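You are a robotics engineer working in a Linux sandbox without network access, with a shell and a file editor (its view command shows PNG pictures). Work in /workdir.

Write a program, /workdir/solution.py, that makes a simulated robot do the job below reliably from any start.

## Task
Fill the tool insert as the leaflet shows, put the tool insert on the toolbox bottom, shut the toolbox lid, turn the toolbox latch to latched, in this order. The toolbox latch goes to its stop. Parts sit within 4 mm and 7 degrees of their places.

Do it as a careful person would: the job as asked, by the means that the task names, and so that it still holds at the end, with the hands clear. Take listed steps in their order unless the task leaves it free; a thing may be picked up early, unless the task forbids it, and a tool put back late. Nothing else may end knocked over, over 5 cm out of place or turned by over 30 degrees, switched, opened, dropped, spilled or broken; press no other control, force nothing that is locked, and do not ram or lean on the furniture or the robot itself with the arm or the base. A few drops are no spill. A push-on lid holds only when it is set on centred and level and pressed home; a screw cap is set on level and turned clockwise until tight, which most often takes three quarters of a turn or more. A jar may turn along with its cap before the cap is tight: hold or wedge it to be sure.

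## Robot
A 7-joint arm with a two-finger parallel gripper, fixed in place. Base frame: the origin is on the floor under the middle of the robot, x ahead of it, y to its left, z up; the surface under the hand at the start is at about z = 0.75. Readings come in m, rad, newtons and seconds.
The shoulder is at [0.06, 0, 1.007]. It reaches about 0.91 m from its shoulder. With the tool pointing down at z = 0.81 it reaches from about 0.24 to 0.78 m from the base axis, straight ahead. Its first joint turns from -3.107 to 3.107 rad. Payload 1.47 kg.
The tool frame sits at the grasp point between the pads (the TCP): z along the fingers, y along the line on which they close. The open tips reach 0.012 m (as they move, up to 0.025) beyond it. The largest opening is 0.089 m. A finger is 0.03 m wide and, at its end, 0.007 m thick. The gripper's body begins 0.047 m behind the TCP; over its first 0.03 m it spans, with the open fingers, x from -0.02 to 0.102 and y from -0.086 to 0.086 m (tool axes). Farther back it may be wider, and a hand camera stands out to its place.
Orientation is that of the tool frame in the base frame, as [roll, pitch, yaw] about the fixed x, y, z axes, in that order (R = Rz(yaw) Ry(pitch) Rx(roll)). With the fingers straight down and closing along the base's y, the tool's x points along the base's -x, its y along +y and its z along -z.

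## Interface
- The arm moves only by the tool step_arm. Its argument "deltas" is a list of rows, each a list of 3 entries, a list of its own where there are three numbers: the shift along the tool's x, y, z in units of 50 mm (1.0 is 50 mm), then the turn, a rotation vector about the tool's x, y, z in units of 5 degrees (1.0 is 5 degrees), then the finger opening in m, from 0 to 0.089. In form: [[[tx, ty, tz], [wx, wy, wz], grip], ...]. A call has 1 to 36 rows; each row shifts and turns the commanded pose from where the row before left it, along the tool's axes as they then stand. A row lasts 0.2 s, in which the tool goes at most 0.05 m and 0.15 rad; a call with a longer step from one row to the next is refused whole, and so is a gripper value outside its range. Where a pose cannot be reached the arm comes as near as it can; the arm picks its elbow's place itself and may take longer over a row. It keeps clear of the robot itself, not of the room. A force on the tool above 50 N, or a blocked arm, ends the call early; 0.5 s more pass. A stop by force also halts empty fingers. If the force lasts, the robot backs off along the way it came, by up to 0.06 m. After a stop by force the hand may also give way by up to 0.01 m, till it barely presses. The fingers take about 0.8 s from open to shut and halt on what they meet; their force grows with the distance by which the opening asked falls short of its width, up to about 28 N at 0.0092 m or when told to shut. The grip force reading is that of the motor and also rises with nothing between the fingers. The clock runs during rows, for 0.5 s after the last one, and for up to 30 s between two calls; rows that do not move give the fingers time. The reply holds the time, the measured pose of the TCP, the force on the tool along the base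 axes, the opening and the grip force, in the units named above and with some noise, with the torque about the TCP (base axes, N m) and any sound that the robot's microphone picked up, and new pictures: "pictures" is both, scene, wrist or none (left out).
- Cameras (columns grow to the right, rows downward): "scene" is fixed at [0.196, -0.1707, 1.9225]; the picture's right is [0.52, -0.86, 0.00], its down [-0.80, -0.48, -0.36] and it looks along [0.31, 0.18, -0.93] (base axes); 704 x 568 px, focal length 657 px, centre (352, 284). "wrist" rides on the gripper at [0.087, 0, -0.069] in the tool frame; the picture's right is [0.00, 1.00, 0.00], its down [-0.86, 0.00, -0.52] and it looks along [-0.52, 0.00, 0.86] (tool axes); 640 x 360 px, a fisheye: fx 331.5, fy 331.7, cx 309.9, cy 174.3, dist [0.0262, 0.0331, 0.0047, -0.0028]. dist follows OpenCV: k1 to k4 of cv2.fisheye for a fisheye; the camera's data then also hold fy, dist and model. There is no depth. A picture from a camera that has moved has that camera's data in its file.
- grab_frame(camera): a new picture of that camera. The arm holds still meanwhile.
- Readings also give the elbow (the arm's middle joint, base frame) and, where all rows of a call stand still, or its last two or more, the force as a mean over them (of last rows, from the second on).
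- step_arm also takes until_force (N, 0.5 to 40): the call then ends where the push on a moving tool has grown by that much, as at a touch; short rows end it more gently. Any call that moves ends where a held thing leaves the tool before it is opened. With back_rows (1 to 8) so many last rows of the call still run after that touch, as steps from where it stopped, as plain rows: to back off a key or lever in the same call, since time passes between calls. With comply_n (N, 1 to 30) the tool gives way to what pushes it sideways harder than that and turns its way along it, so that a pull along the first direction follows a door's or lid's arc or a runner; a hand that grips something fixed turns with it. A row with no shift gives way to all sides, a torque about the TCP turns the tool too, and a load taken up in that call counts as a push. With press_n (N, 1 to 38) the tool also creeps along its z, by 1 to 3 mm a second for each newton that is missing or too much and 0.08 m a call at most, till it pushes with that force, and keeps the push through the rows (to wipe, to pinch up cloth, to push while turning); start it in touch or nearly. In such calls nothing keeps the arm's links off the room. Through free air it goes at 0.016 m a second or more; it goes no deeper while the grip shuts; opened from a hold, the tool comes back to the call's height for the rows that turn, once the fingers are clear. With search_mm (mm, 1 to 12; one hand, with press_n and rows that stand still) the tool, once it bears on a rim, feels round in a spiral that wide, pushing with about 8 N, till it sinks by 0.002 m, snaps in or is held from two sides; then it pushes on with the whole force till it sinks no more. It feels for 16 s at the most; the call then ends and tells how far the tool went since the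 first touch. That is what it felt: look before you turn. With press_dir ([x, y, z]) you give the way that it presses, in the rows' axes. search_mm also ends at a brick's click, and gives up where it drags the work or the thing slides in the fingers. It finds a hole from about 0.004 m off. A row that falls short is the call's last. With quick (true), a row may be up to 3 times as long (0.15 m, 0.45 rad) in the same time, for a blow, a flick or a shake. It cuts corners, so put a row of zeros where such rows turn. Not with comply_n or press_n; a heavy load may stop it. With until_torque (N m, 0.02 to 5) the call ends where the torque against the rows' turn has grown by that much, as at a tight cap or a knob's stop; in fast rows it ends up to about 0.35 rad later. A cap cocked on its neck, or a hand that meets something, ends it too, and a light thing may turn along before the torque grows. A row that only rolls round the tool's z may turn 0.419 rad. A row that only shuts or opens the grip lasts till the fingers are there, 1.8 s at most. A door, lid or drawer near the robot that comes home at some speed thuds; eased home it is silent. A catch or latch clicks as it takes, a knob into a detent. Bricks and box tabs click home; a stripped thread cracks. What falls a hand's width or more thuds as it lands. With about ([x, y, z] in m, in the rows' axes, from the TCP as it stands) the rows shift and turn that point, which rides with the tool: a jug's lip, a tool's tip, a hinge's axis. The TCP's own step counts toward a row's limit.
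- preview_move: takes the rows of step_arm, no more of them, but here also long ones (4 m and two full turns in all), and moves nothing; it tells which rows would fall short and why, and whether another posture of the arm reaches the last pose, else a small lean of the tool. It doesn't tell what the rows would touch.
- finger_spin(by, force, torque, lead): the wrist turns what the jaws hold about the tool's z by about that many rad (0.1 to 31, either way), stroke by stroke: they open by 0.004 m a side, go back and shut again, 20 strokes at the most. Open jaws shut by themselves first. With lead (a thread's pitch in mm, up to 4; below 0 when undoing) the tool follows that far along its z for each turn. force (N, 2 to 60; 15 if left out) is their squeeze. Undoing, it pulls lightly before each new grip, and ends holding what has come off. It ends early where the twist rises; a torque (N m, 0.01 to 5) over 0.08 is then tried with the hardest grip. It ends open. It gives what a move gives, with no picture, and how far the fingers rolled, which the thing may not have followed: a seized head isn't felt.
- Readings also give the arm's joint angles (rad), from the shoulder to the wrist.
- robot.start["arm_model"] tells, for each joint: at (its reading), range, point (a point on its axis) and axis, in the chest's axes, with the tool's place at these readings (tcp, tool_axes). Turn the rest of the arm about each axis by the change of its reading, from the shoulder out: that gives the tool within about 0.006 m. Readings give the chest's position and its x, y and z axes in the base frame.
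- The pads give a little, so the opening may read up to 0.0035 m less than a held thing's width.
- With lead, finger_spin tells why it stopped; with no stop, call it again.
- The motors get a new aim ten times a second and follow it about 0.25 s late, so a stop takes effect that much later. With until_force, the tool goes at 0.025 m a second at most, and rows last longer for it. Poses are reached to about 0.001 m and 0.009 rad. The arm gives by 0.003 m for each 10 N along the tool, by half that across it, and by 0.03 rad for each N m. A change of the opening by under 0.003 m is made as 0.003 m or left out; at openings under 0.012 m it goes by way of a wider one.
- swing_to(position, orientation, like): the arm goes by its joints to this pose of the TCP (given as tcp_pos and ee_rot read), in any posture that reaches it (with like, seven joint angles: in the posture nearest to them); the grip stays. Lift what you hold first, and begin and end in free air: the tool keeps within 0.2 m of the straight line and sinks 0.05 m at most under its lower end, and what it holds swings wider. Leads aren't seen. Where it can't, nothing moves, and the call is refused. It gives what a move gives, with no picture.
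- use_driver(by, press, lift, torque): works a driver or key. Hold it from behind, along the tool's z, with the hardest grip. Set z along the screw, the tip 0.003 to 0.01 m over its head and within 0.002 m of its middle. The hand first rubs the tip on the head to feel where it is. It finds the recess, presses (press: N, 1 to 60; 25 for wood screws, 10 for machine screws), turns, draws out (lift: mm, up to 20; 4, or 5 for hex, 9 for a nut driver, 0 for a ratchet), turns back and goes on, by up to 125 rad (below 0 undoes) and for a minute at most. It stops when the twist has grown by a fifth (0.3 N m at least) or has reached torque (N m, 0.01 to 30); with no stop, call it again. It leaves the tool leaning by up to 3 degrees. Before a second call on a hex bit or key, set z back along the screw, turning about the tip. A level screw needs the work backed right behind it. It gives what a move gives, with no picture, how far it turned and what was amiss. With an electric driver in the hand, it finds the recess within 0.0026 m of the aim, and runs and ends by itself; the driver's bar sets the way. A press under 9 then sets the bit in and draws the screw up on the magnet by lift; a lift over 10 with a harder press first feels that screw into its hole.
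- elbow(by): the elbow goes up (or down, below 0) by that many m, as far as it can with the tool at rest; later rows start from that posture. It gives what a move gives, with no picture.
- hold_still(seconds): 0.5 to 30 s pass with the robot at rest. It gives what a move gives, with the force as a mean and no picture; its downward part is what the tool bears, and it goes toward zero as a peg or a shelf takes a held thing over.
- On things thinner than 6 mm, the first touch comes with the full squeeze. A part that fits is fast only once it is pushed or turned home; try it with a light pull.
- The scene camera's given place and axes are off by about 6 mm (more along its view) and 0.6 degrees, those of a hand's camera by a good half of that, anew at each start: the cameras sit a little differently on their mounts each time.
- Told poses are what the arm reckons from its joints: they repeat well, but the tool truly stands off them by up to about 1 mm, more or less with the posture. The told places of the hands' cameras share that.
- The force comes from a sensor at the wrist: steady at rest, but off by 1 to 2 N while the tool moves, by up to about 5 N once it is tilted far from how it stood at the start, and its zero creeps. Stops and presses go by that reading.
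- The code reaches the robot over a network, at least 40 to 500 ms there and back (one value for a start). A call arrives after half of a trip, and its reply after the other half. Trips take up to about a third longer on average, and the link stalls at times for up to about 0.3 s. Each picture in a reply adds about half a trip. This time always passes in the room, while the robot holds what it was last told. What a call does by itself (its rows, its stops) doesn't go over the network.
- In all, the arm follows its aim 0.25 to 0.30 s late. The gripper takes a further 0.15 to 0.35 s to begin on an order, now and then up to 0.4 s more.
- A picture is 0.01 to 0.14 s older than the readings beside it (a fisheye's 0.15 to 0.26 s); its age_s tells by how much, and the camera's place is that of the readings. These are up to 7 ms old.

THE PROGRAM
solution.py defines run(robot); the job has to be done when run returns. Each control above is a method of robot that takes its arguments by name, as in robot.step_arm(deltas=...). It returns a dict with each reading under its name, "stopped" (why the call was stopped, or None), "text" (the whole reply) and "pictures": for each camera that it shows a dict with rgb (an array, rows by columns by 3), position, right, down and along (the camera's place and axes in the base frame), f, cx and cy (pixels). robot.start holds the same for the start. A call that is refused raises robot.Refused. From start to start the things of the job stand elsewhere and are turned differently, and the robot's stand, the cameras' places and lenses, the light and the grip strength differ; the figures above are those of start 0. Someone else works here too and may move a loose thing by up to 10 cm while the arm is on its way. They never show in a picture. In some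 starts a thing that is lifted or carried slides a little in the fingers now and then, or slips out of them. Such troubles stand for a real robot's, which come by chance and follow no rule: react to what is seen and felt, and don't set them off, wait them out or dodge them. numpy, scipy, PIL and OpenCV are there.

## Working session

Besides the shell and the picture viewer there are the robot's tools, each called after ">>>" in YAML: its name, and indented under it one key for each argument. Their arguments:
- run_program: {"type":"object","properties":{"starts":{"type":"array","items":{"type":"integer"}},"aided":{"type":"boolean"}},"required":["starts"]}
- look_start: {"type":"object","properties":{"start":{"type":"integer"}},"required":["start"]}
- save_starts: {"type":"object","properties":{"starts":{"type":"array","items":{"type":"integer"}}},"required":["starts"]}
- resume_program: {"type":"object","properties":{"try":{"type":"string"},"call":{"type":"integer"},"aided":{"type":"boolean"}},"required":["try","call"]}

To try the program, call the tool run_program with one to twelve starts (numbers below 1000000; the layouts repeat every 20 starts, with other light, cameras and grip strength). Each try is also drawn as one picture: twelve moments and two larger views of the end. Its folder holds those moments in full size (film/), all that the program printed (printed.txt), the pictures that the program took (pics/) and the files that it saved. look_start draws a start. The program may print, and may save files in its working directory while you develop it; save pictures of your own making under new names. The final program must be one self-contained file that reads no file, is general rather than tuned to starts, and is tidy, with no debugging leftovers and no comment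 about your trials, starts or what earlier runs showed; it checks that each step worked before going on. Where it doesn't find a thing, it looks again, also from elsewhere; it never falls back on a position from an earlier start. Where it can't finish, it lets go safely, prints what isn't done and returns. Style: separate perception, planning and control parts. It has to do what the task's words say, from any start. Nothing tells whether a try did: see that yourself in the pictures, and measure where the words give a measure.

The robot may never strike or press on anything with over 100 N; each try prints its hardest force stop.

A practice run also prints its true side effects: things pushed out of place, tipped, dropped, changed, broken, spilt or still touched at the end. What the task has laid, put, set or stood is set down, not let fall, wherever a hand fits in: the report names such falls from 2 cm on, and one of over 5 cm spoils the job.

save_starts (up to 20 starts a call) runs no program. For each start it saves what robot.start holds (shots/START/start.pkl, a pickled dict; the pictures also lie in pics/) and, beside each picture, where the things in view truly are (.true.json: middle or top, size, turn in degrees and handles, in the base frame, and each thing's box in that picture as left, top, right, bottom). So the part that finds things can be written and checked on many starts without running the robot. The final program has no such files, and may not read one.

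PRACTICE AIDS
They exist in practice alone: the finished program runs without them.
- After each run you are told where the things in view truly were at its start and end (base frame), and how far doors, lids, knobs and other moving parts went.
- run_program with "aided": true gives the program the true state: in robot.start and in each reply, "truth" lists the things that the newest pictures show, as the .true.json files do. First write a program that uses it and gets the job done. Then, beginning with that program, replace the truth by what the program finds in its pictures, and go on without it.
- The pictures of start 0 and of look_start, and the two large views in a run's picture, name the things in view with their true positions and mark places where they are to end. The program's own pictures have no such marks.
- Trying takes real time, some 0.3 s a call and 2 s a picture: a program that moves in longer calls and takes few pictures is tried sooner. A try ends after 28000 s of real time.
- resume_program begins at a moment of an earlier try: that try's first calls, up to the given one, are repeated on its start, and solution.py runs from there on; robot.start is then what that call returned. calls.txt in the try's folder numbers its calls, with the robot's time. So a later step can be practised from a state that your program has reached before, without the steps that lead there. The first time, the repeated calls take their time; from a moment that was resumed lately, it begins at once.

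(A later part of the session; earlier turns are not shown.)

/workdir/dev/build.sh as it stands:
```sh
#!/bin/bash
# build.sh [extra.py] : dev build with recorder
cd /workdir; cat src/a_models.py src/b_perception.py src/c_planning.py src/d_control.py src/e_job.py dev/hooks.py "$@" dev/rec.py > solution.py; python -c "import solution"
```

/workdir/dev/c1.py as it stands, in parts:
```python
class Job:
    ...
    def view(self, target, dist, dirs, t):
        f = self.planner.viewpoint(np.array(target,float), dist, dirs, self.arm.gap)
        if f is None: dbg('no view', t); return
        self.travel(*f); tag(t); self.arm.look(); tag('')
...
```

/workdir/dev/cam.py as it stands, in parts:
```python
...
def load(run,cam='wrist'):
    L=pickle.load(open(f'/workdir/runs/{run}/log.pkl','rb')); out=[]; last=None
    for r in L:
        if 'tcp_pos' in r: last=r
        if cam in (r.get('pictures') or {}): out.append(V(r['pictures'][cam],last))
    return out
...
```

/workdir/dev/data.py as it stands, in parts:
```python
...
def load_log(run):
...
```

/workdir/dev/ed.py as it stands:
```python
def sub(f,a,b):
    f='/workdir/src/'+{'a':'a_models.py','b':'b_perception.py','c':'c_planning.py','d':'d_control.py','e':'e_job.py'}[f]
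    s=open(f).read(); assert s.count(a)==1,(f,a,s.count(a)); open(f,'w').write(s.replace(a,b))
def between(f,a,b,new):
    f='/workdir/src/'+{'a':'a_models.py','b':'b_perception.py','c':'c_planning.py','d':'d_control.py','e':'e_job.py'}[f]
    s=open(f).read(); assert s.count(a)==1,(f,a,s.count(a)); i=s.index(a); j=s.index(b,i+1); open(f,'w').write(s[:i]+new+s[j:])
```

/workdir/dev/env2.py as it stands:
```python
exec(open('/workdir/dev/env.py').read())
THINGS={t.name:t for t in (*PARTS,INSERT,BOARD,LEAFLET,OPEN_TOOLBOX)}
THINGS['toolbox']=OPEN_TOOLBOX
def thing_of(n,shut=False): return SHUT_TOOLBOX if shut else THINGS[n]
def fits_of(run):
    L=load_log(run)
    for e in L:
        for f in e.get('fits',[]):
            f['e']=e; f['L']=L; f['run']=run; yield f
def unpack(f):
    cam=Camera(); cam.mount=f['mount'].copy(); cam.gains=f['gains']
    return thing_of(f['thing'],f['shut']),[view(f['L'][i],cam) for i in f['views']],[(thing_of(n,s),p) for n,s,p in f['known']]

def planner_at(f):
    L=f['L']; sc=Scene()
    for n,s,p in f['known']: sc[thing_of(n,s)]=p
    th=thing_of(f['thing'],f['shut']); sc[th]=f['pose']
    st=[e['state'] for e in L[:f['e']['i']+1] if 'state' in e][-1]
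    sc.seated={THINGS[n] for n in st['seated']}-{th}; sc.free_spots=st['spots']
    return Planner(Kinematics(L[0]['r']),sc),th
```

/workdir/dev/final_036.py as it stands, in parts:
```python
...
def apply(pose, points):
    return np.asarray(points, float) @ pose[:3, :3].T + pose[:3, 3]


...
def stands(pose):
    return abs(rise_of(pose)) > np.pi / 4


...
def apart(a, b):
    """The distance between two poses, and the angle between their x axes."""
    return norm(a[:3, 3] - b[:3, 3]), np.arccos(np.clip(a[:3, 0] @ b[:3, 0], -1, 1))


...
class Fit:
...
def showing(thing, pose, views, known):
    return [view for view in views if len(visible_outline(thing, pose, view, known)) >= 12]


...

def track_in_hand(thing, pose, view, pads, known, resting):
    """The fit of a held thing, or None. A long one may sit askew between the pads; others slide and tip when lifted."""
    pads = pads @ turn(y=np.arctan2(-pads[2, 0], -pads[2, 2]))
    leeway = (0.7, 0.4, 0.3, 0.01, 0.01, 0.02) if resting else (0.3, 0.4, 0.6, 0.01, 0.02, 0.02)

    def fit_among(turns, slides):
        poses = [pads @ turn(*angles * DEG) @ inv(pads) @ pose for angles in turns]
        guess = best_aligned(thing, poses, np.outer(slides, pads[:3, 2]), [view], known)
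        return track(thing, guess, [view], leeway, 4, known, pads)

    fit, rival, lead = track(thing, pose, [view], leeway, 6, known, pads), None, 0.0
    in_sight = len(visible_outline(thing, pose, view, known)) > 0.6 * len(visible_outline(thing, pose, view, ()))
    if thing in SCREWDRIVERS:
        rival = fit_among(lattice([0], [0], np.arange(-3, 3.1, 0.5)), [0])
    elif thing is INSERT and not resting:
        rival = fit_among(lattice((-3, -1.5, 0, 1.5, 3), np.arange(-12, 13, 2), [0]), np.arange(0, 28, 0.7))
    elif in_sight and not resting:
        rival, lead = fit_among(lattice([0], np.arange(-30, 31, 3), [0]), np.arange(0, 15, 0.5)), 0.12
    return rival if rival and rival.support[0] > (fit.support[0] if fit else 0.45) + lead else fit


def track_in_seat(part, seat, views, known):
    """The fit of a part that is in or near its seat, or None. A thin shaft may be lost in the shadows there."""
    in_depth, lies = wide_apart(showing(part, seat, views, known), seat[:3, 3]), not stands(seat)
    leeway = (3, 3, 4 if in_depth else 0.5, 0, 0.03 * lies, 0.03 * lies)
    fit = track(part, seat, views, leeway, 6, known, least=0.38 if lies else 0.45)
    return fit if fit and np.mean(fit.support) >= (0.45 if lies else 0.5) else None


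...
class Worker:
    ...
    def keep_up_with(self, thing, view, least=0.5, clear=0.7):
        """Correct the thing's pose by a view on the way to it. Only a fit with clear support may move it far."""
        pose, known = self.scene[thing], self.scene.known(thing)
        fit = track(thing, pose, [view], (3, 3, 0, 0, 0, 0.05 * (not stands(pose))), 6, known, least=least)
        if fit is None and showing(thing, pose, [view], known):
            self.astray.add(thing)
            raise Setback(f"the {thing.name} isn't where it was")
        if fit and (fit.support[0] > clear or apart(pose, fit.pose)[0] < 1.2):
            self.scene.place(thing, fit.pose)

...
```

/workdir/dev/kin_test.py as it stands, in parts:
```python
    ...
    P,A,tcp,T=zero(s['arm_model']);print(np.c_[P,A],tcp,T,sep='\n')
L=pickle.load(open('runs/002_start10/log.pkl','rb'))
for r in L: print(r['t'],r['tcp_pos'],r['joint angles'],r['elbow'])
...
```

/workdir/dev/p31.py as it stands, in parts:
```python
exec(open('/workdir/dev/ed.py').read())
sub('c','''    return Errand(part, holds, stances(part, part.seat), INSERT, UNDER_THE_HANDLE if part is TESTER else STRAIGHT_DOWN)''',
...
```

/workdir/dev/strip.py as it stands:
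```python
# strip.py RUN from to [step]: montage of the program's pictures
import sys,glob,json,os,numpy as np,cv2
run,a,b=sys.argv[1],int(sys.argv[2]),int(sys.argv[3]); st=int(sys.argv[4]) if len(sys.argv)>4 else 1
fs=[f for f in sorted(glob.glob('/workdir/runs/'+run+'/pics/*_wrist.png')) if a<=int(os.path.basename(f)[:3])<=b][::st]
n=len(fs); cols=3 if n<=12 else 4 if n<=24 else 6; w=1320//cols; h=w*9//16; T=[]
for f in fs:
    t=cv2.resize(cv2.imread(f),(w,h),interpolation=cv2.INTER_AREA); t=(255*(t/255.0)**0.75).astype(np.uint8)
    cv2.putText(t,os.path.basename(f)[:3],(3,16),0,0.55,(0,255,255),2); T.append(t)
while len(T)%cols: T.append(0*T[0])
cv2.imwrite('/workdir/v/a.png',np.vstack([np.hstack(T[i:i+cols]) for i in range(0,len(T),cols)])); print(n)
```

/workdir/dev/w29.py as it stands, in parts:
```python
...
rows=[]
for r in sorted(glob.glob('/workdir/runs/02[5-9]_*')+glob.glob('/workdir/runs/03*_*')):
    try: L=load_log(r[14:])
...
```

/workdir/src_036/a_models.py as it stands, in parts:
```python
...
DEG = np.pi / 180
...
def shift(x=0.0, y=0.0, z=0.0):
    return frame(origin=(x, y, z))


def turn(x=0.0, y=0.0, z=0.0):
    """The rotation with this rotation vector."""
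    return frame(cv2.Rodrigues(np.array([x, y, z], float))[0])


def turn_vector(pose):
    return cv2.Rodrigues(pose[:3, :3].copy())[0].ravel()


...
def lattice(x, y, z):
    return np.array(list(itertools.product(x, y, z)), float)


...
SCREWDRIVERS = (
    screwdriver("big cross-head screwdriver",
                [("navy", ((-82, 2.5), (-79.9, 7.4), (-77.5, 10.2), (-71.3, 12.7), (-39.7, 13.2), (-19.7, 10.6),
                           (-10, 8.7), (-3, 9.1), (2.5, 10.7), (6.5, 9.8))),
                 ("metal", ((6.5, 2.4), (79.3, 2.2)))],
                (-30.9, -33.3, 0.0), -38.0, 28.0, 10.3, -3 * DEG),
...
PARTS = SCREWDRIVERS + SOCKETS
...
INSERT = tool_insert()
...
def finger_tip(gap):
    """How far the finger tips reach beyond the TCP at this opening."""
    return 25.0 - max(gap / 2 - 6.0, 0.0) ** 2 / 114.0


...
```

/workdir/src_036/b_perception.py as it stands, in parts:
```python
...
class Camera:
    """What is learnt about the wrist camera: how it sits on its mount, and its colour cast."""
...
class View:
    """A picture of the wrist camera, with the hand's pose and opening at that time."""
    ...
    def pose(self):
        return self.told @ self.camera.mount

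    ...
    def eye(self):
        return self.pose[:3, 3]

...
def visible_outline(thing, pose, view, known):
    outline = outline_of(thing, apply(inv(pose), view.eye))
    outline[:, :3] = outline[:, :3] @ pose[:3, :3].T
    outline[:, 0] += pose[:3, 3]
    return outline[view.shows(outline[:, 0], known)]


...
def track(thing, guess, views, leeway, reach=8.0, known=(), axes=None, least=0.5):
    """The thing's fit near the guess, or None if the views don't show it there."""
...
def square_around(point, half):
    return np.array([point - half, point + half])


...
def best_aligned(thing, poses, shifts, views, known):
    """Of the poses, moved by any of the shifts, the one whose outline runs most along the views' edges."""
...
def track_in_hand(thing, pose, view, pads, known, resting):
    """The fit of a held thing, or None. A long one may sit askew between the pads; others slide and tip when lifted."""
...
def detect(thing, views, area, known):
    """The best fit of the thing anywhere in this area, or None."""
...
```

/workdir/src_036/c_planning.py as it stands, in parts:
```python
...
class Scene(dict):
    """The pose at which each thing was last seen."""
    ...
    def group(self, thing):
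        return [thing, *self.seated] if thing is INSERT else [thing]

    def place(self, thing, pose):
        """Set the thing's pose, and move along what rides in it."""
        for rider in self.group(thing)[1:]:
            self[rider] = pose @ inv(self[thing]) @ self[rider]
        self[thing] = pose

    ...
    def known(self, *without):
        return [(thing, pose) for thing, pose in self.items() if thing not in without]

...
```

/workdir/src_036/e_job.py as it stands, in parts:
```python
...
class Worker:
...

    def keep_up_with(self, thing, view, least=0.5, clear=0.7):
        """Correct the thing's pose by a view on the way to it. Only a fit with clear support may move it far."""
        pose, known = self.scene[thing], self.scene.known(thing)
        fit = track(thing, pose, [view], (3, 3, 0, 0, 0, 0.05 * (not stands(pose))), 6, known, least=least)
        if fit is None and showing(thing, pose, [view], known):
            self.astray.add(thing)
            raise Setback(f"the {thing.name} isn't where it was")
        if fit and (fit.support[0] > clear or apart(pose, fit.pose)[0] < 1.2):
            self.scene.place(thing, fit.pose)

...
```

View /workdir/v/a.png

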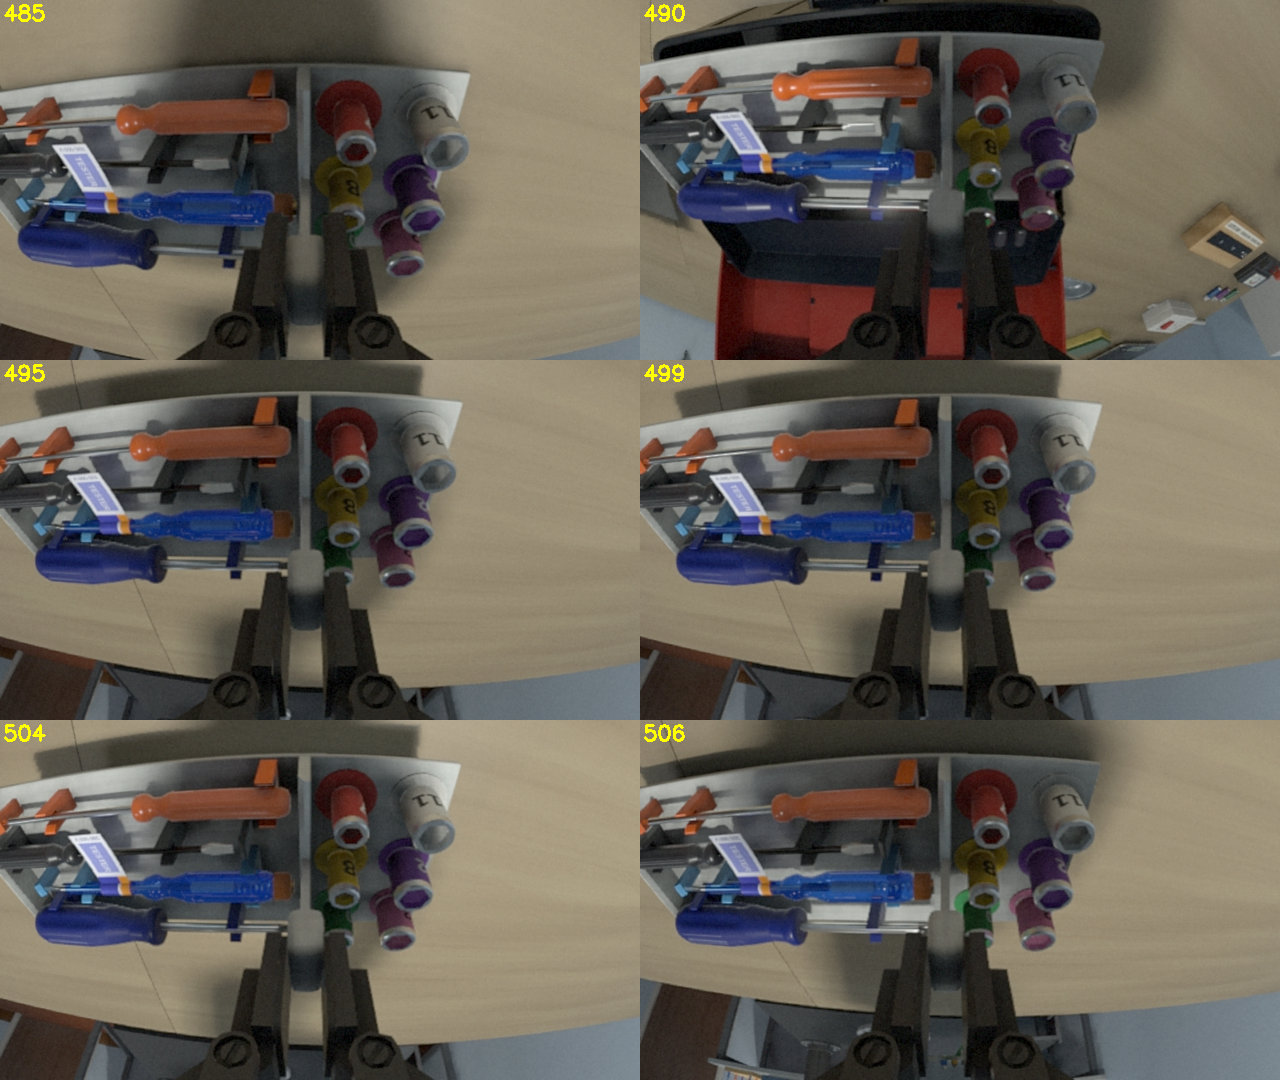

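```bash
cd /workdir; export OMP_NUM_THREADS=1 OPENBLAS_NUM_THREADS=1; cat > dev/rp2.py <<'EOF'
exec(open('/workdir/dev/env2.py').read())
import json,time
from PIL import Image
L=load_log('037_start226'); st=[e['state'] for e in L if e.get('state',{}).get('step')=='stow_insert'][0]
cam=Camera(); cam.mount=st['mount']; cam.gains=st['gains']
e=[e for e in L if e['r'].get('pictures',{}).get('wrist')][5]; v0=view(e,cam); rel=inv(v0.told)@v0.hand
def V(n,gap):
    f='/workdir/runs/036_start226/pics/%03d_wrist'%n; p=json.load(open(f+'.json')); p['rgb']=np.array(Image.open(f+'.png').convert('RGB'))
    v=View(p,cam,np.eye(4),gap); v.hand=v.told@rel; return v
sc=Scene()
for n,s,p in st['known']: sc[thing_of(n,s)]=p
sc.seated=set(PARTS)
vs=[V(469,20),V(471,20)]; f=detect(INSERT,vs,square_around(sc[INSERT][:3,3],130),sc.known(*sc.group(INSERT))); print(f.support,f.pose[:3,3],sc[INSERT][:3,3]); sc.place(INSERT,f.pose)
v=V(485,12); P=lambda v:v.hand@shift(z=finger_tip(INSERT.width)-5)
f=track_in_hand(INSERT,sc[INSERT],v,P(v),sc.known(INSERT),True); print('rest',f.support); held=inv(v.hand)@f.pose
def rel_of(v,pose,guess):
    pads=P(v); pads=pads@turn(y=np.arctan2(-pads[2,0],-pads[2,2])); d=inv(pads)@pose@inv(guess)@pads
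    return np.r_[d[:3,3],turn_vector(d)/DEG].round(1)
if __name__=='__main__':
  for n in (490,495,499,504,506):
    v=V(n,12); g=v.hand@held; sc.place(INSERT,g); t=time.time()
    f=track_in_hand(INSERT,g,v,P(v),sc.known(INSERT),False); print(n,f and (np.round(f.support,2),rel_of(v,f.pose,g)),'%.1fs'%(time.time()-t))
    pads=P(v); pads=pads@turn(y=np.arctan2(-pads[2,0],-pads[2,2]))
    poses=[pads@turn(*a*DEG)@inv(pads)@g for a in lattice((-6,-4.5,-3,-1.5,0,1.5,3,4.5,6),np.arange(-16,17,2),[0])]
    b=best_aligned(INSERT,poses,lattice(np.arange(-8,8.1,1.0),[0],np.arange(0,28,0.7))@pads[:3,:3].T,[v],sc.known(INSERT))
    f=track(INSERT,b,[v],(1,0.4,1,0.01,0.02,0.02),4,sc.known(INSERT),pads,least=0); print('    wide',np.round(f.support,2),rel_of(v,b,g),rel_of(v,f.pose,g))
EOF
python dev/rp2.py 2>&1 | cut -c1-200 | tail -20
```

```text
[np.float64(0.6962025316455697), np.float64(0.6943699731903485)] [525.97   7.28 753.5 ] [528.95   7.37 753.5 ]
rest [np.float64(0.6529411764705882)]
490 (array([0.56]), array([ 0.3,  0. , 22.6, -1.5, 12.7, -0.2])) 1.3s
    wide [0.64] [ 3.  -0.  19.6 -1.5  8.   0. ] [ 2.1  0.  20.4 -1.3  8.7 -0.1]
495 None 1.2s
    wide [0.6] [ 3.  -0.  20.3  0.   8.  -0. ] [ 2.2  0.  20.8 -0.3  9.  -0. ]
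499 None 1.3s
    wide [0.6] [ 1.   0.  22.4 -0.   8.  -0. ] [ 1.4  0.2 21.1 -0.5  8.1  0.1]
504 (array([0.53]), array([ 0.4,  0. , 21.4,  0. , 10.3,  0.1])) 1.2s
    wide [0.62] [ 2. -0. 21.  0.  8. -0.] [ 1.8  0.1 20.3  0.   7.9 -0.1]
506 (array([0.57]), array([-0.2,  0.4, 19.9,  0.1,  4.1, -0.1])) 1.2s
    wide [0.65] [-1.  -0.  19.6 -0.   6.   0. ] [-1.7  0.1 20.3 -0.   7.1  0. ]
```

```bash
cd /workdir; python dev/strip.py 036_start220 0 125; cp v/a.png v/b.png; python dev/strip.py 036_start222 165 290
```

```text
38
37
```

View /workdir/v/b.png

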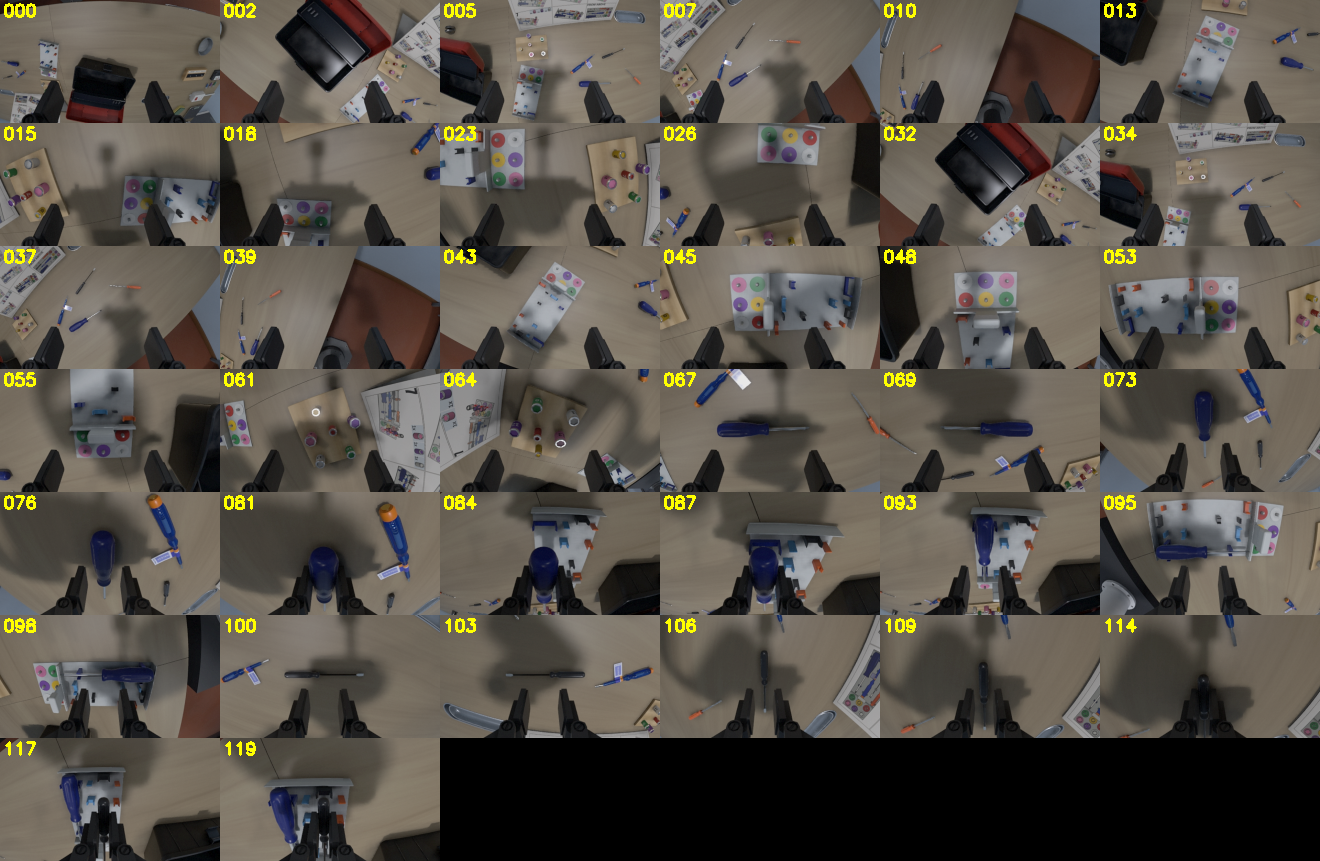

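View /workdir/v/a.png

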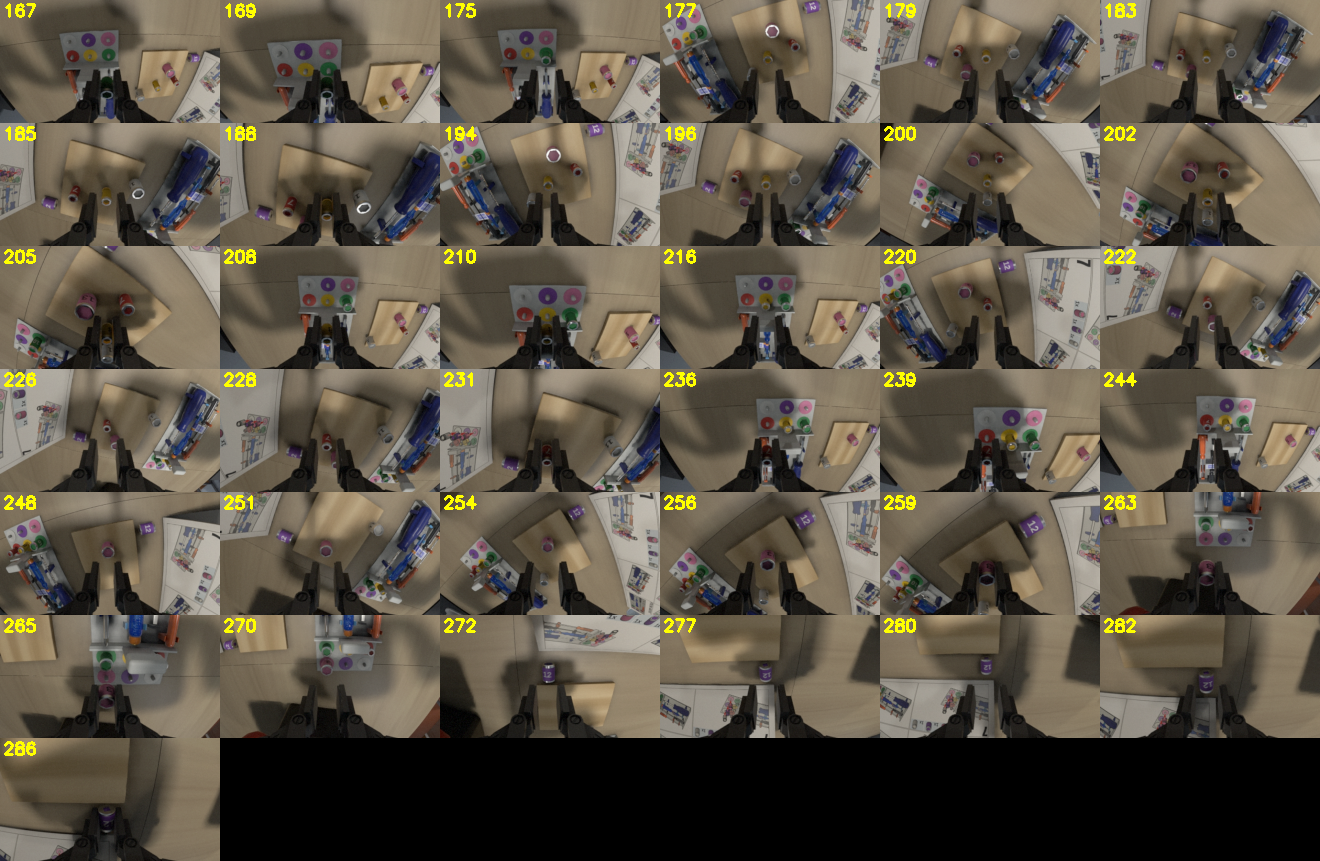

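```bash
cd /workdir; python dev/strip.py 036_start220 120 240; cp v/a.png v/b.png; python dev/strip.py 036_start222 286 420
```

```text
33
39
```

View /workdir/v/b.png

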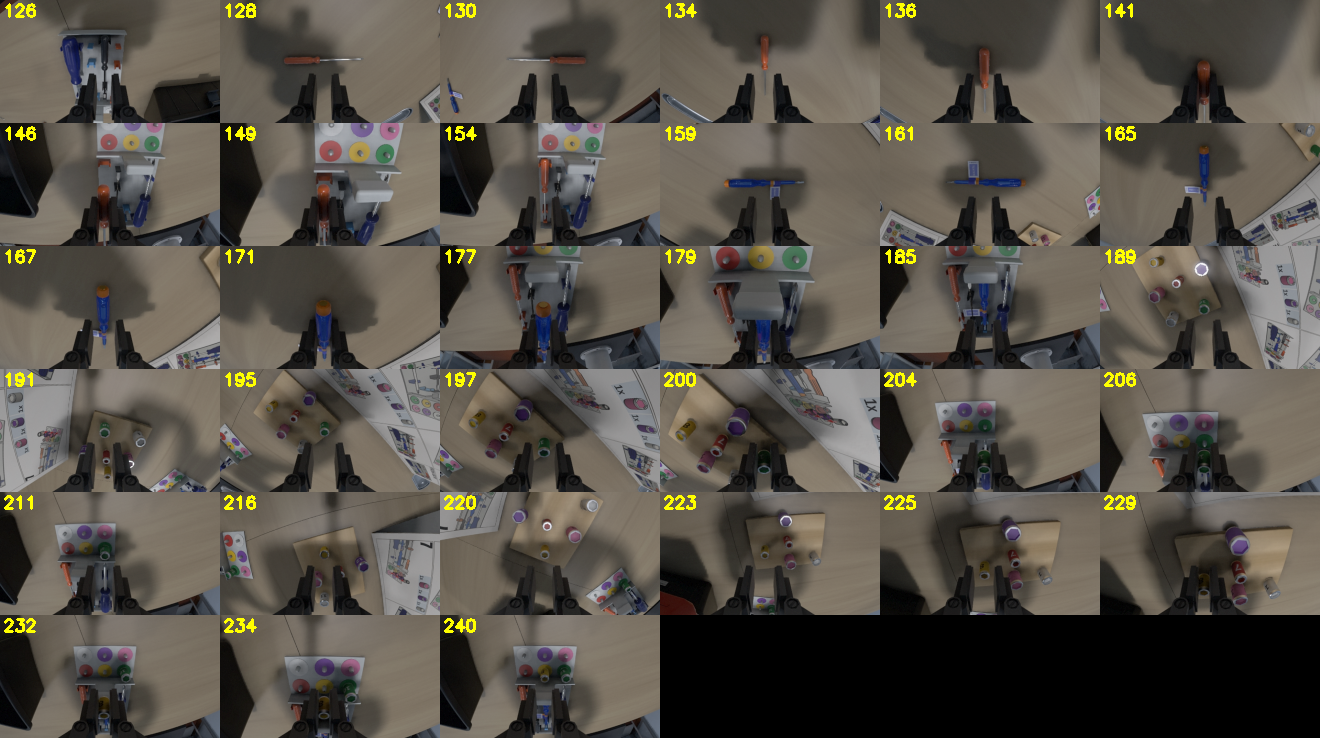

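View /workdir/v/a.png

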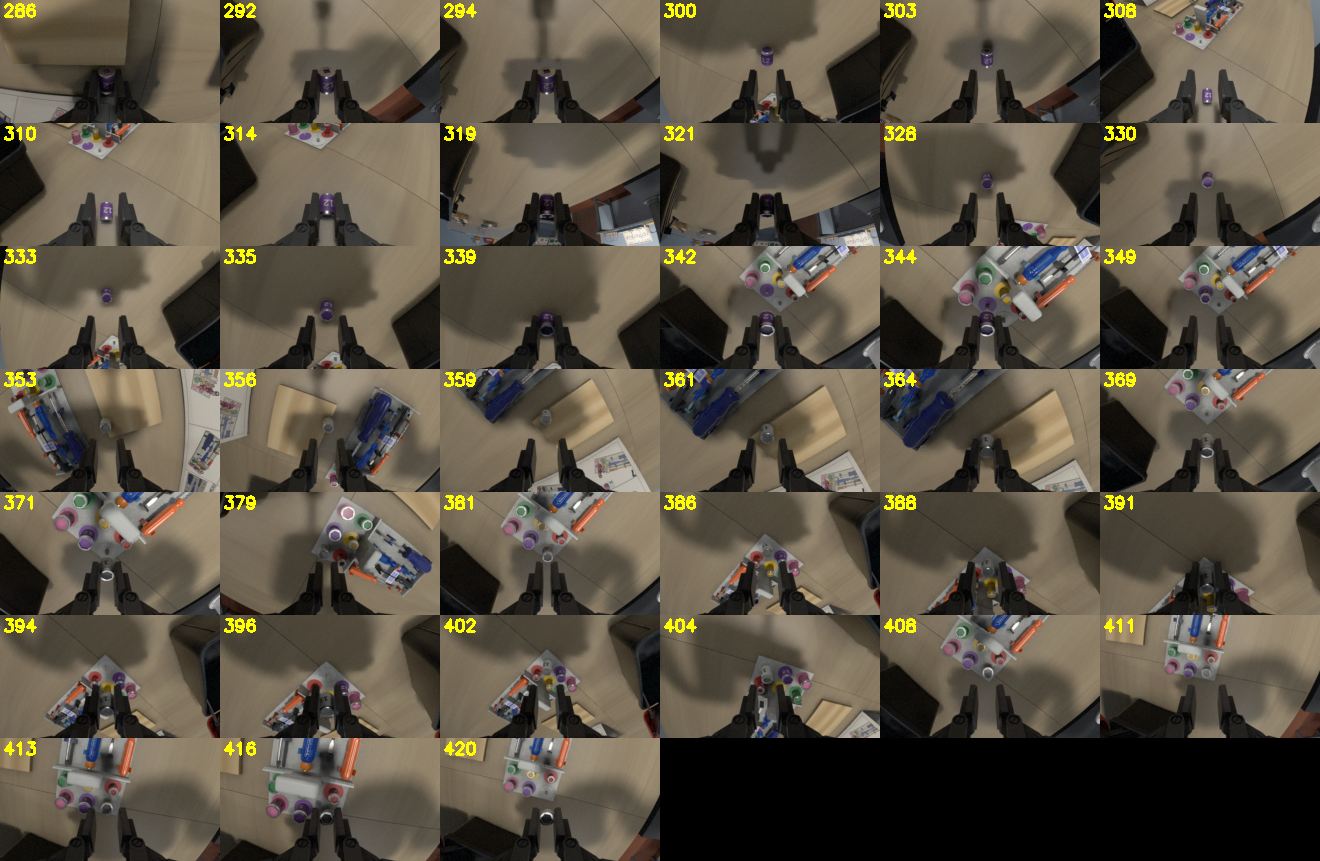

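```bash
cd /workdir; python dev/strip.py 036_start220 243 470
```

```text
65
```

View /workdir/v/a.png

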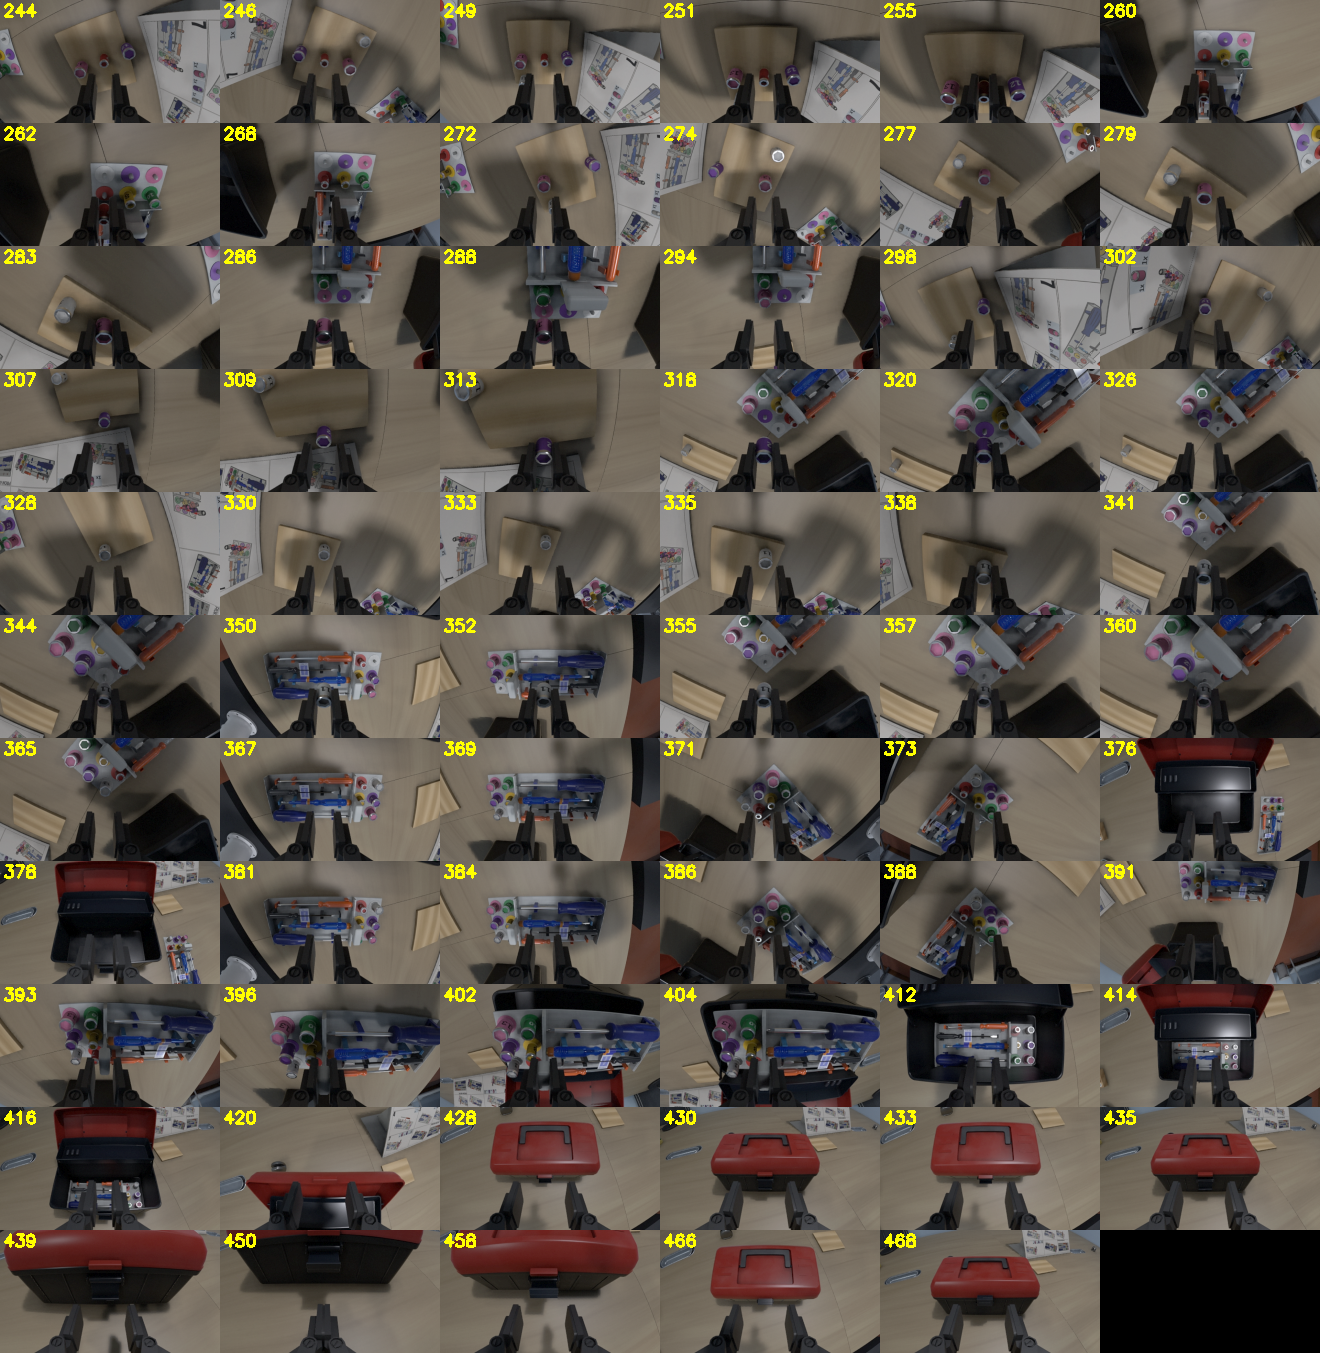

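```bash
cd /workdir; export OMP_NUM_THREADS=1 OPENBLAS_NUM_THREADS=1; cat > /tmp/k.py <<'EOF'
exec(open('/workdir/dev/env2.py').read())
import glob,collections
R=collections.defaultdict(list)
for run in sorted(glob.glob('/workdir/runs/03[0137]_*'))+sorted(glob.glob('/workdir/runs/02[5-9]_*')):
    run=os.path.basename(run)
    if not os.path.exists('/workdir/runs/'+run+'/log.pkl'): continue
    try:
      for f in fits_of(run):
        if f['who']!='keep_up_with': continue
        if 'toolbox' not in f['thing'] and f['ok'] and np.random.rand()>0.1: continue
        th,vs,kn=unpack(f); n=len(visible_outline(th,f['guess'],vs[0],kn))
        R[('socket' if th.is_socket else 'driver' if th in SCREWDRIVERS else th.name,f['e']['tag'].split()[0],f['ok'])].append(n)
    except Exception as e: print(run,repr(e)[:80])
for k in sorted(R): print(k,len(R[k]),sorted(R[k])[:22])
EOF
timeout 400 python /tmp/k.py 2>&1 | cut -c1-200 | tail -30; cat dev/slides.py | head -30
```

```text
('driver', 'take', True) 53 [86, 88, 88, 89, 90, 90, 91, 91, 93, 93, 94, 97, 98, 100, 101, 104, 107, 108, 109, 109, 111, 111]
('open toolbox', 'lead', True) 51 [106, 106, 106, 107, 107, 108, 108, 108, 108, 108, 109, 109, 109, 109, 109, 110, 110, 110, 110, 110, 111, 111]
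('open toolbox', 'put', False) 5 [7, 8, 9, 10, 10]
('open toolbox', 'put', True) 98 [35, 35, 35, 36, 37, 95, 97, 98, 99, 100, 100, 100, 100, 101, 101, 101, 101, 101, 101, 102, 103, 104]
('shut toolbox', 'lead', True) 153 [122, 124, 135, 136, 136, 136, 137, 137, 137, 137, 137, 137, 137, 137, 137, 138, 138, 138, 138, 138, 138, 139]
('socket', 'take', False) 15 [0, 0, 0, 0, 0, 0, 97, 143, 169, 172, 175, 176, 176, 188, 190]
('socket', 'take', True) 109 [83, 134, 137, 137, 138, 138, 139, 143, 145, 146, 150, 152, 152, 152, 153, 153, 154, 154, 155, 155, 156, 156]
('tool insert', 'find', False) 15 [257, 258, 259, 268, 284, 293, 294, 299, 305, 308, 320, 322, 323, 371, 375]
('tool insert', 'find', True) 9 [180, 250, 253, 269, 288, 293, 315, 353, 355]
('tool insert', 'put', False) 2 [195, 243]
('tool insert', 'put', True) 145 [54, 56, 56, 124, 128, 134, 139, 141, 142, 143, 148, 150, 154, 161, 161, 162, 162, 163, 164, 164, 168, 169]
('tool insert', 'take', True) 12 [255, 264, 276, 286, 288, 307, 309, 313, 315, 358, 360, 366]
exec(open('/workdir/dev/env2.py').read())
import collections
E=collections.defaultdict(list)
for run in sys.argv[1:]:
    run=os.path.basename(run.rstrip('/')); prev=None
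    for f in fits_of(run):
        if f['who']!='check_hold': continue
        th=thing_of(f['thing']); H=hand_of(f['e']); t=[t for t in f['e']['r'].get('truth',[]) if t['name']==NAMES.get(th,th.name)]
        if not t: continue
        c=apply(inv(H),1000*np.array(t[0]['centre'])); resting=f['leeway'][0]<1.6 and f['e']['tag'].startswith('take')
        est=apply(inv(H),(f['pose'] if f['ok'] else f['guess'])@np.array([0,0,0,1.])[:4].T if 0 else (f['pose'] if f['ok'] else f['guess'])[:3,3])
        if th is INSERT: est=apply(inv(H)@(f['pose'] if f['ok'] else f['guess']),(0,0,28.5))
        if resting: c0,t0,e0=c,t[0]['tilt'],est-c
        elif prev is not None and (norm(c-prev[0])>2.2 or not f['ok']):
            print(run[4:],f['e']['i'],th.name[:10],'from',prev[0].round(0),'by',(c-prev[0]).round(1),'down',(-H[2,:3]).round(1),'tilt',prev[1],t[0]['tilt'],'ok' if f['ok'] else 'FAIL',np.round(f['support'],2),'gap %.1f'%(1000*f['e']['r']['finger_gap'])) if (norm(c-prev[0])>2.2 or prev[2]) else 0
        if f['ok'] and norm(c-c0)<2.2: E[th.name[:10],resting].append(est-c)
        prev=c,t[0]['tilt'],f['ok']
for k in sorted(E): print(k,len(E[k]),np.mean(E[k],0).round(1),np.std(E[k],0).round(1))
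```

```bash
cd /workdir; export OMP_NUM_THREADS=1 OPENBLAS_NUM_THREADS=1; cat > /tmp/e.py <<'EOF'
exec(open('/workdir/dev/ed.py').read())
sub('e','''        fit = track(thing, pose, [view], (3, 3, 0, 0, 0, 0.05 * (not stands(pose))), 6, known, least=least)
        if fit is None and showing(thing, pose, [view], known):
''','''        if len(visible_outline(thing, pose, view, known)) < 25:
            return
        fit = track(thing, pose, [view], (3, 3, 0, 0, 0, 0.05 * (not stands(pose))), 6, known, least=least)
        if fit is None:
''')
sub('e','''        if fit and (fit.support[0] > clear or apart(pose, fit.pose)[0] < 1.2):
''','''        if fit.support[0] > clear or apart(pose, fit.pose)[0] < 1.2:
''')
sub('b','''    def fit_among(turns, slides):
''','''    def fit_among(turns, slides, sideways=(0,)):
''')
sub('b','''        guess = best_aligned(thing, poses, np.outer(slides, pads[:3, 2]), [view], known)
''','''        guess = best_aligned(thing, poses, lattice(sideways, [0], slides) @ pads[:3, :3].T, [view], known)
''')
sub('b','''        rival = fit_among(lattice((-3, -1.5, 0, 1.5, 3), np.arange(-12, 13, 2), [0]), np.arange(0, 28, 0.7))
''','''        turns = lattice((-3, -1.5, 0, 1.5, 3), np.arange(-12, 13, 2), [0])
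        rival = fit_among(turns, np.arange(0, 28, 0.7), sideways=(-4, -2, 0, 2, 4))
''')
EOF
python /tmp/e.py; dev/build.sh; head -12 dev/env.py | cut -c1-200; sed -i 's/^    pads=P(v); pads=pads@turn(y=np.arctan2(-pads\[2,0\],-pads\[2,2\]))$/    continue/' dev/rp2.py; python dev/rp2.py 2>&1 | cut -c1-200 | tail -8
cat > /tmp/h.py <<'EOF'
exec(open('/workdir/dev/env2.py').read())
import glob,time
old={}; exec(open('/workdir/dev/final_036.py').read(),old)
src=open('/workdir/dev/final_036.py').read(); i=src.index('def track_in_hand'); exec(src[i:src.index('def track_in_seat')].replace('def track_in_hand','def old_in_hand'))
k=int(sys.argv[1])
for run in (sorted(glob.glob('/workdir/runs/02[5-9]_*'))+sorted(glob.glob('/workdir/runs/03[0137]_*')))[k::2]:
    run=os.path.basename(run)
    if not os.path.exists('/workdir/runs/'+run+'/log.pkl'): continue
    for f in fits_of(run):
        if f['who']!='track_in_hand' or f['thing']!='tool insert' or not f['e']['tag'].startswith('put'): continue
        t=[t for t in f['e']['r'].get('truth',[]) or [] if t['name']=='tool insert']
        if not t: continue
        th,vs,kn=unpack(f); v=vs[0]; pads=v.hand@shift(z=finger_tip(INSERT.width)-5); out=[]
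        for fn in (old_in_hand,track_in_hand):
            g=fn(th,f['guess'],v,pads,kn,False); p=g.pose if g else f['guess']
            out.append((round(float(g.support[0]),2) if g else None,(apply(p,(0,0,28.5))-1000*np.array(t[0]['centre'])).round(1).tolist(),round(np.arccos(min(p[2,2],1))/DEG,1)))
        if out[0]!=out[1]: print(run[4:],f['e']['i'],'tilt',t[0]['tilt'],*out)
        else: print('same')
EOF
(timeout 500 python /tmp/h.py 0 > /tmp/h0.txt 2>&1 & timeout 500 python /tmp/h.py 1 > /tmp/h1.txt 2>&1; wait); cat /tmp/h0.txt /tmp/h1.txt | grep -c same; cat /tmp/h0.txt /tmp/h1.txt | grep -v same | sed 's/np.float64//g' | cut -c1-200 | tail -40
```

```text
import sys,time
sys.path.insert(0,'/workdir/dev')
from data import *
exec(''.join(open('/workdir/src/'+f).read() for f in ('a_models.py','b_perception.py','c_planning.py')))
exec(open('/workdir/dev/truthlib.py').read())
np.set_printoptions(precision=2,suppress=True,linewidth=170)
RUNS=['012_start2','012_start17']+['013_start%d'%i for i in (24,39,21,23,27,28,31,38)]
def hand_of(e): return frame(Rotation.from_euler('xyz',e['r']['ee_rot']).as_matrix(),1000*np.array(e['r']['tcp_pos']))
def view(e,cam): 
    v=View(pic(e),cam,hand_of(e),1000*e['r']['finger_gap']); v.e=e; return v
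def setup(run,verbose=False,cal=True):
    L=load_log(run); E=[e for e in L if 'file' in e]; cam=Camera(); cam.balance([pic(e) for e in E if e['tag']=='survey'][:3])
[np.float64(0.6962025316455697), np.float64(0.6943699731903485)] [525.97   7.28 753.5 ] [528.95   7.37 753.5 ]
rest [np.float64(0.6529411764705882)]
490 (array([0.64]), array([ 2.1,  0.1, 20.6, -1.3,  8.6, -0.1])) 2.0s
495 (array([0.6]), array([ 1.8,  0. , 21.1, -0.3,  9.6,  0. ])) 1.9s
499 (array([0.59]), array([ 2.1,  0.3, 20.8, -0.3,  6.6,  0.1])) 2.0s
504 (array([0.6]), array([ 1.8,  0.1, 20.6, -0.1,  7.6, -0.1])) 1.9s
506 (array([0.59]), array([-2.3,  0.1, 21. , -0.2,  7.4,  0.1])) 1.8s
70
start130 294 tilt 1 (0.79, [0.1, 0.0, 0.6], (1.6)) (0.82, [0.9, -0.2, 0.1], (0.9))
start88 316 tilt 1 (0.78, [1.9, -1.7, 1.1], (1.3)) (0.79, [1.0, -2.0, 1.5], (0.9))
start147 415 tilt 7 (0.59, [0.9, -0.6, -1.1], (10.9)) (0.68, [-0.8, 0.1, -0.4], (5.2))
start147 419 tilt 8 (0.7, [-1.4, 0.1, -0.5], (10.4)) (0.69, [-0.7, -0.1, -0.2], (8.2))
start147 421 tilt 8 (0.64, [-1.2, 0.2, -1.5], (10.7)) (0.7, [-0.3, -0.0, 0.1], (8.3))
start147 425 tilt 7 (0.62, [-1.4, 0.2, -1.2], (10.2)) (0.72, [-0.6, 0.0, -0.1], (7.7))
start147 427 tilt 7 (0.59, [-1.8, 0.6, -1.2], (9.7)) (0.64, [-0.7, 0.3, 0.0], (6.6))
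start147 431 tilt 7 (0.67, [-1.3, 0.6, -0.1], (8.2)) (0.7, [-0.4, 0.4, 1.0], (6.2))
start147 433 tilt 7 (0.66, [-0.7, 0.4, -0.1], (8.2)) (0.69, [0.1, 0.1, 0.8], (6.2))
start153 320 tilt 0 (0.67, [-0.5, 0.2, 0.8], (2.3)) (0.68, [-0.5, 0.3, 0.7], (2.2))
start153 322 tilt 2 (0.78, [-0.1, 0.8, 0.4], (0.9)) (0.79, [-0.8, 1.0, 0.3], (3.2))
start160 296 tilt 0 (0.66, [-0.1, -0.6, -0.4], (0.8)) (0.7, [-0.6, -0.5, 0.2], (0.3))
start164 318 tilt 1 (0.72, [0.9, -1.0, 1.1], (0.9)) (0.73, [0.9, -1.0, 1.0], (0.9))
start179 415 tilt 0 (0.65, [-0.3, -1.1, -0.2], (0.6)) (0.71, [-1.1, -0.8, 1.1], (1.0))
start179 417 tilt 1 (0.72, [-0.2, -0.3, 0.1], (0.4)) (0.72, [-0.2, -0.3, 0.1], (0.3))
start187 614 tilt 0 (0.72, [-0.6, -0.6, -0.3], (0.3)) (0.71, [-0.6, -0.6, -0.3], (0.3))
start190 460 tilt 0 (0.71, [-0.3, 0.5, 1.6], (1.2)) (0.69, [-0.3, 0.4, 1.3], (1.0))
start180 459 tilt 1 (0.73, [-0.2, -0.0, 0.1], (1.0)) (0.72, [-0.2, -0.0, 0.1], (0.9))
start202 562 tilt 0 (0.65, [0.2, -0.5, 1.1], (1.4)) (0.72, [-0.8, -0.3, 1.7], (1.5))
start202 564 tilt 1 (0.7, [-0.4, -0.1, 0.4], (0.4)) (0.72, [-1.3, 0.2, 1.3], (2.0))
start222 351 tilt 0 (0.77, [0.7, 0.1, -0.1], (1.3)) (0.73, [-0.5, 0.5, 1.3], (2.2))
start122 380 tilt 0 (0.79, [0.4, 0.4, 0.4], (2.0)) (0.8, [0.4, 0.3, 0.4], (1.9))
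start136 300 tilt 0 (0.75, [0.1, 0.5, 0.3], (2.1)) (0.81, [-0.7, 0.4, 0.9], (0.4))
start136 302 tilt 2 (0.82, [0.4, 0.4, 0.1], (0.3)) (0.81, [0.4, 0.4, 0.1], (0.3))
start87 321 tilt 0 (0.72, [0.1, -0.7, 0.9], (1.8)) (0.74, [0.8, -0.9, 0.8], (1.0))
start87 323 tilt 2 (0.79, [0.7, -1.1, 1.0], (0.6)) (0.81, [1.5, -1.3, 0.4], (2.4))
start149 316 tilt 0 (0.87, [-0.5, 1.0, 0.9], (0.4)) (0.86, [-0.5, 0.9, 0.8], (0.4))
start147 429 tilt 0 (0.68, [-0.3, -0.1, 0.1], (0.3)) (0.7, [-1.1, 0.3, 1.2], (1.7))
start171 319 tilt 1 (0.64, [0.0, -0.7, 2.0], (1.8)) (0.63, [-0.1, -0.6, 2.7], (1.2))
start178 278 tilt 1 (0.7, [0.3, 1.3, -0.1], (1.6)) (0.71, [0.3, 1.3, -0.1], (1.6))
start181 378 tilt 0 (0.71, [1.2, -1.0, 2.1], (1.2)) (0.7, [1.2, -1.0, 2.1], (1.2))
start183 452 tilt 1 (0.51, [1.4, 0.9, -3.3], (7.9)) (0.73, [-0.9, 0.2, 0.5], (0.3))
start183 454 tilt 1 (0.51, [0.8, 0.7, -3.7], (7.0)) (0.77, [-1.8, 0.1, 0.8], (0.2))
start184 849 tilt 0 (0.7, [-0.8, -0.6, 1.5], (1.4)) (0.73, [-0.3, -1.3, 0.4], (0.2))
start191 507 tilt 1 (0.61, [-0.3, -0.6, -1.0], (0.8)) (0.71, [-0.9, -0.4, -0.4], (1.1))
start191 509 tilt 1 (0.7, [-0.7, 0.1, -0.5], (0.5)) (0.71, [-0.7, 0.1, -0.5], (0.4))
start195 548 tilt 1 (0.66, [-0.2, -0.5, 1.5], (1.9)) (0.63, [-0.3, -0.9, 2.3], (0.9))
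start226 320 tilt 1 (0.55, [-0.1, -0.3, 0.4], (3.1)) (0.74, [-1.1, -0.7, 0.7], (1.9))
start226 322 tilt 4 (0.6, [0.6, -0.3, 0.6], (0.4)) (0.68, [-0.3, -0.7, 0.8], (3.9))
```

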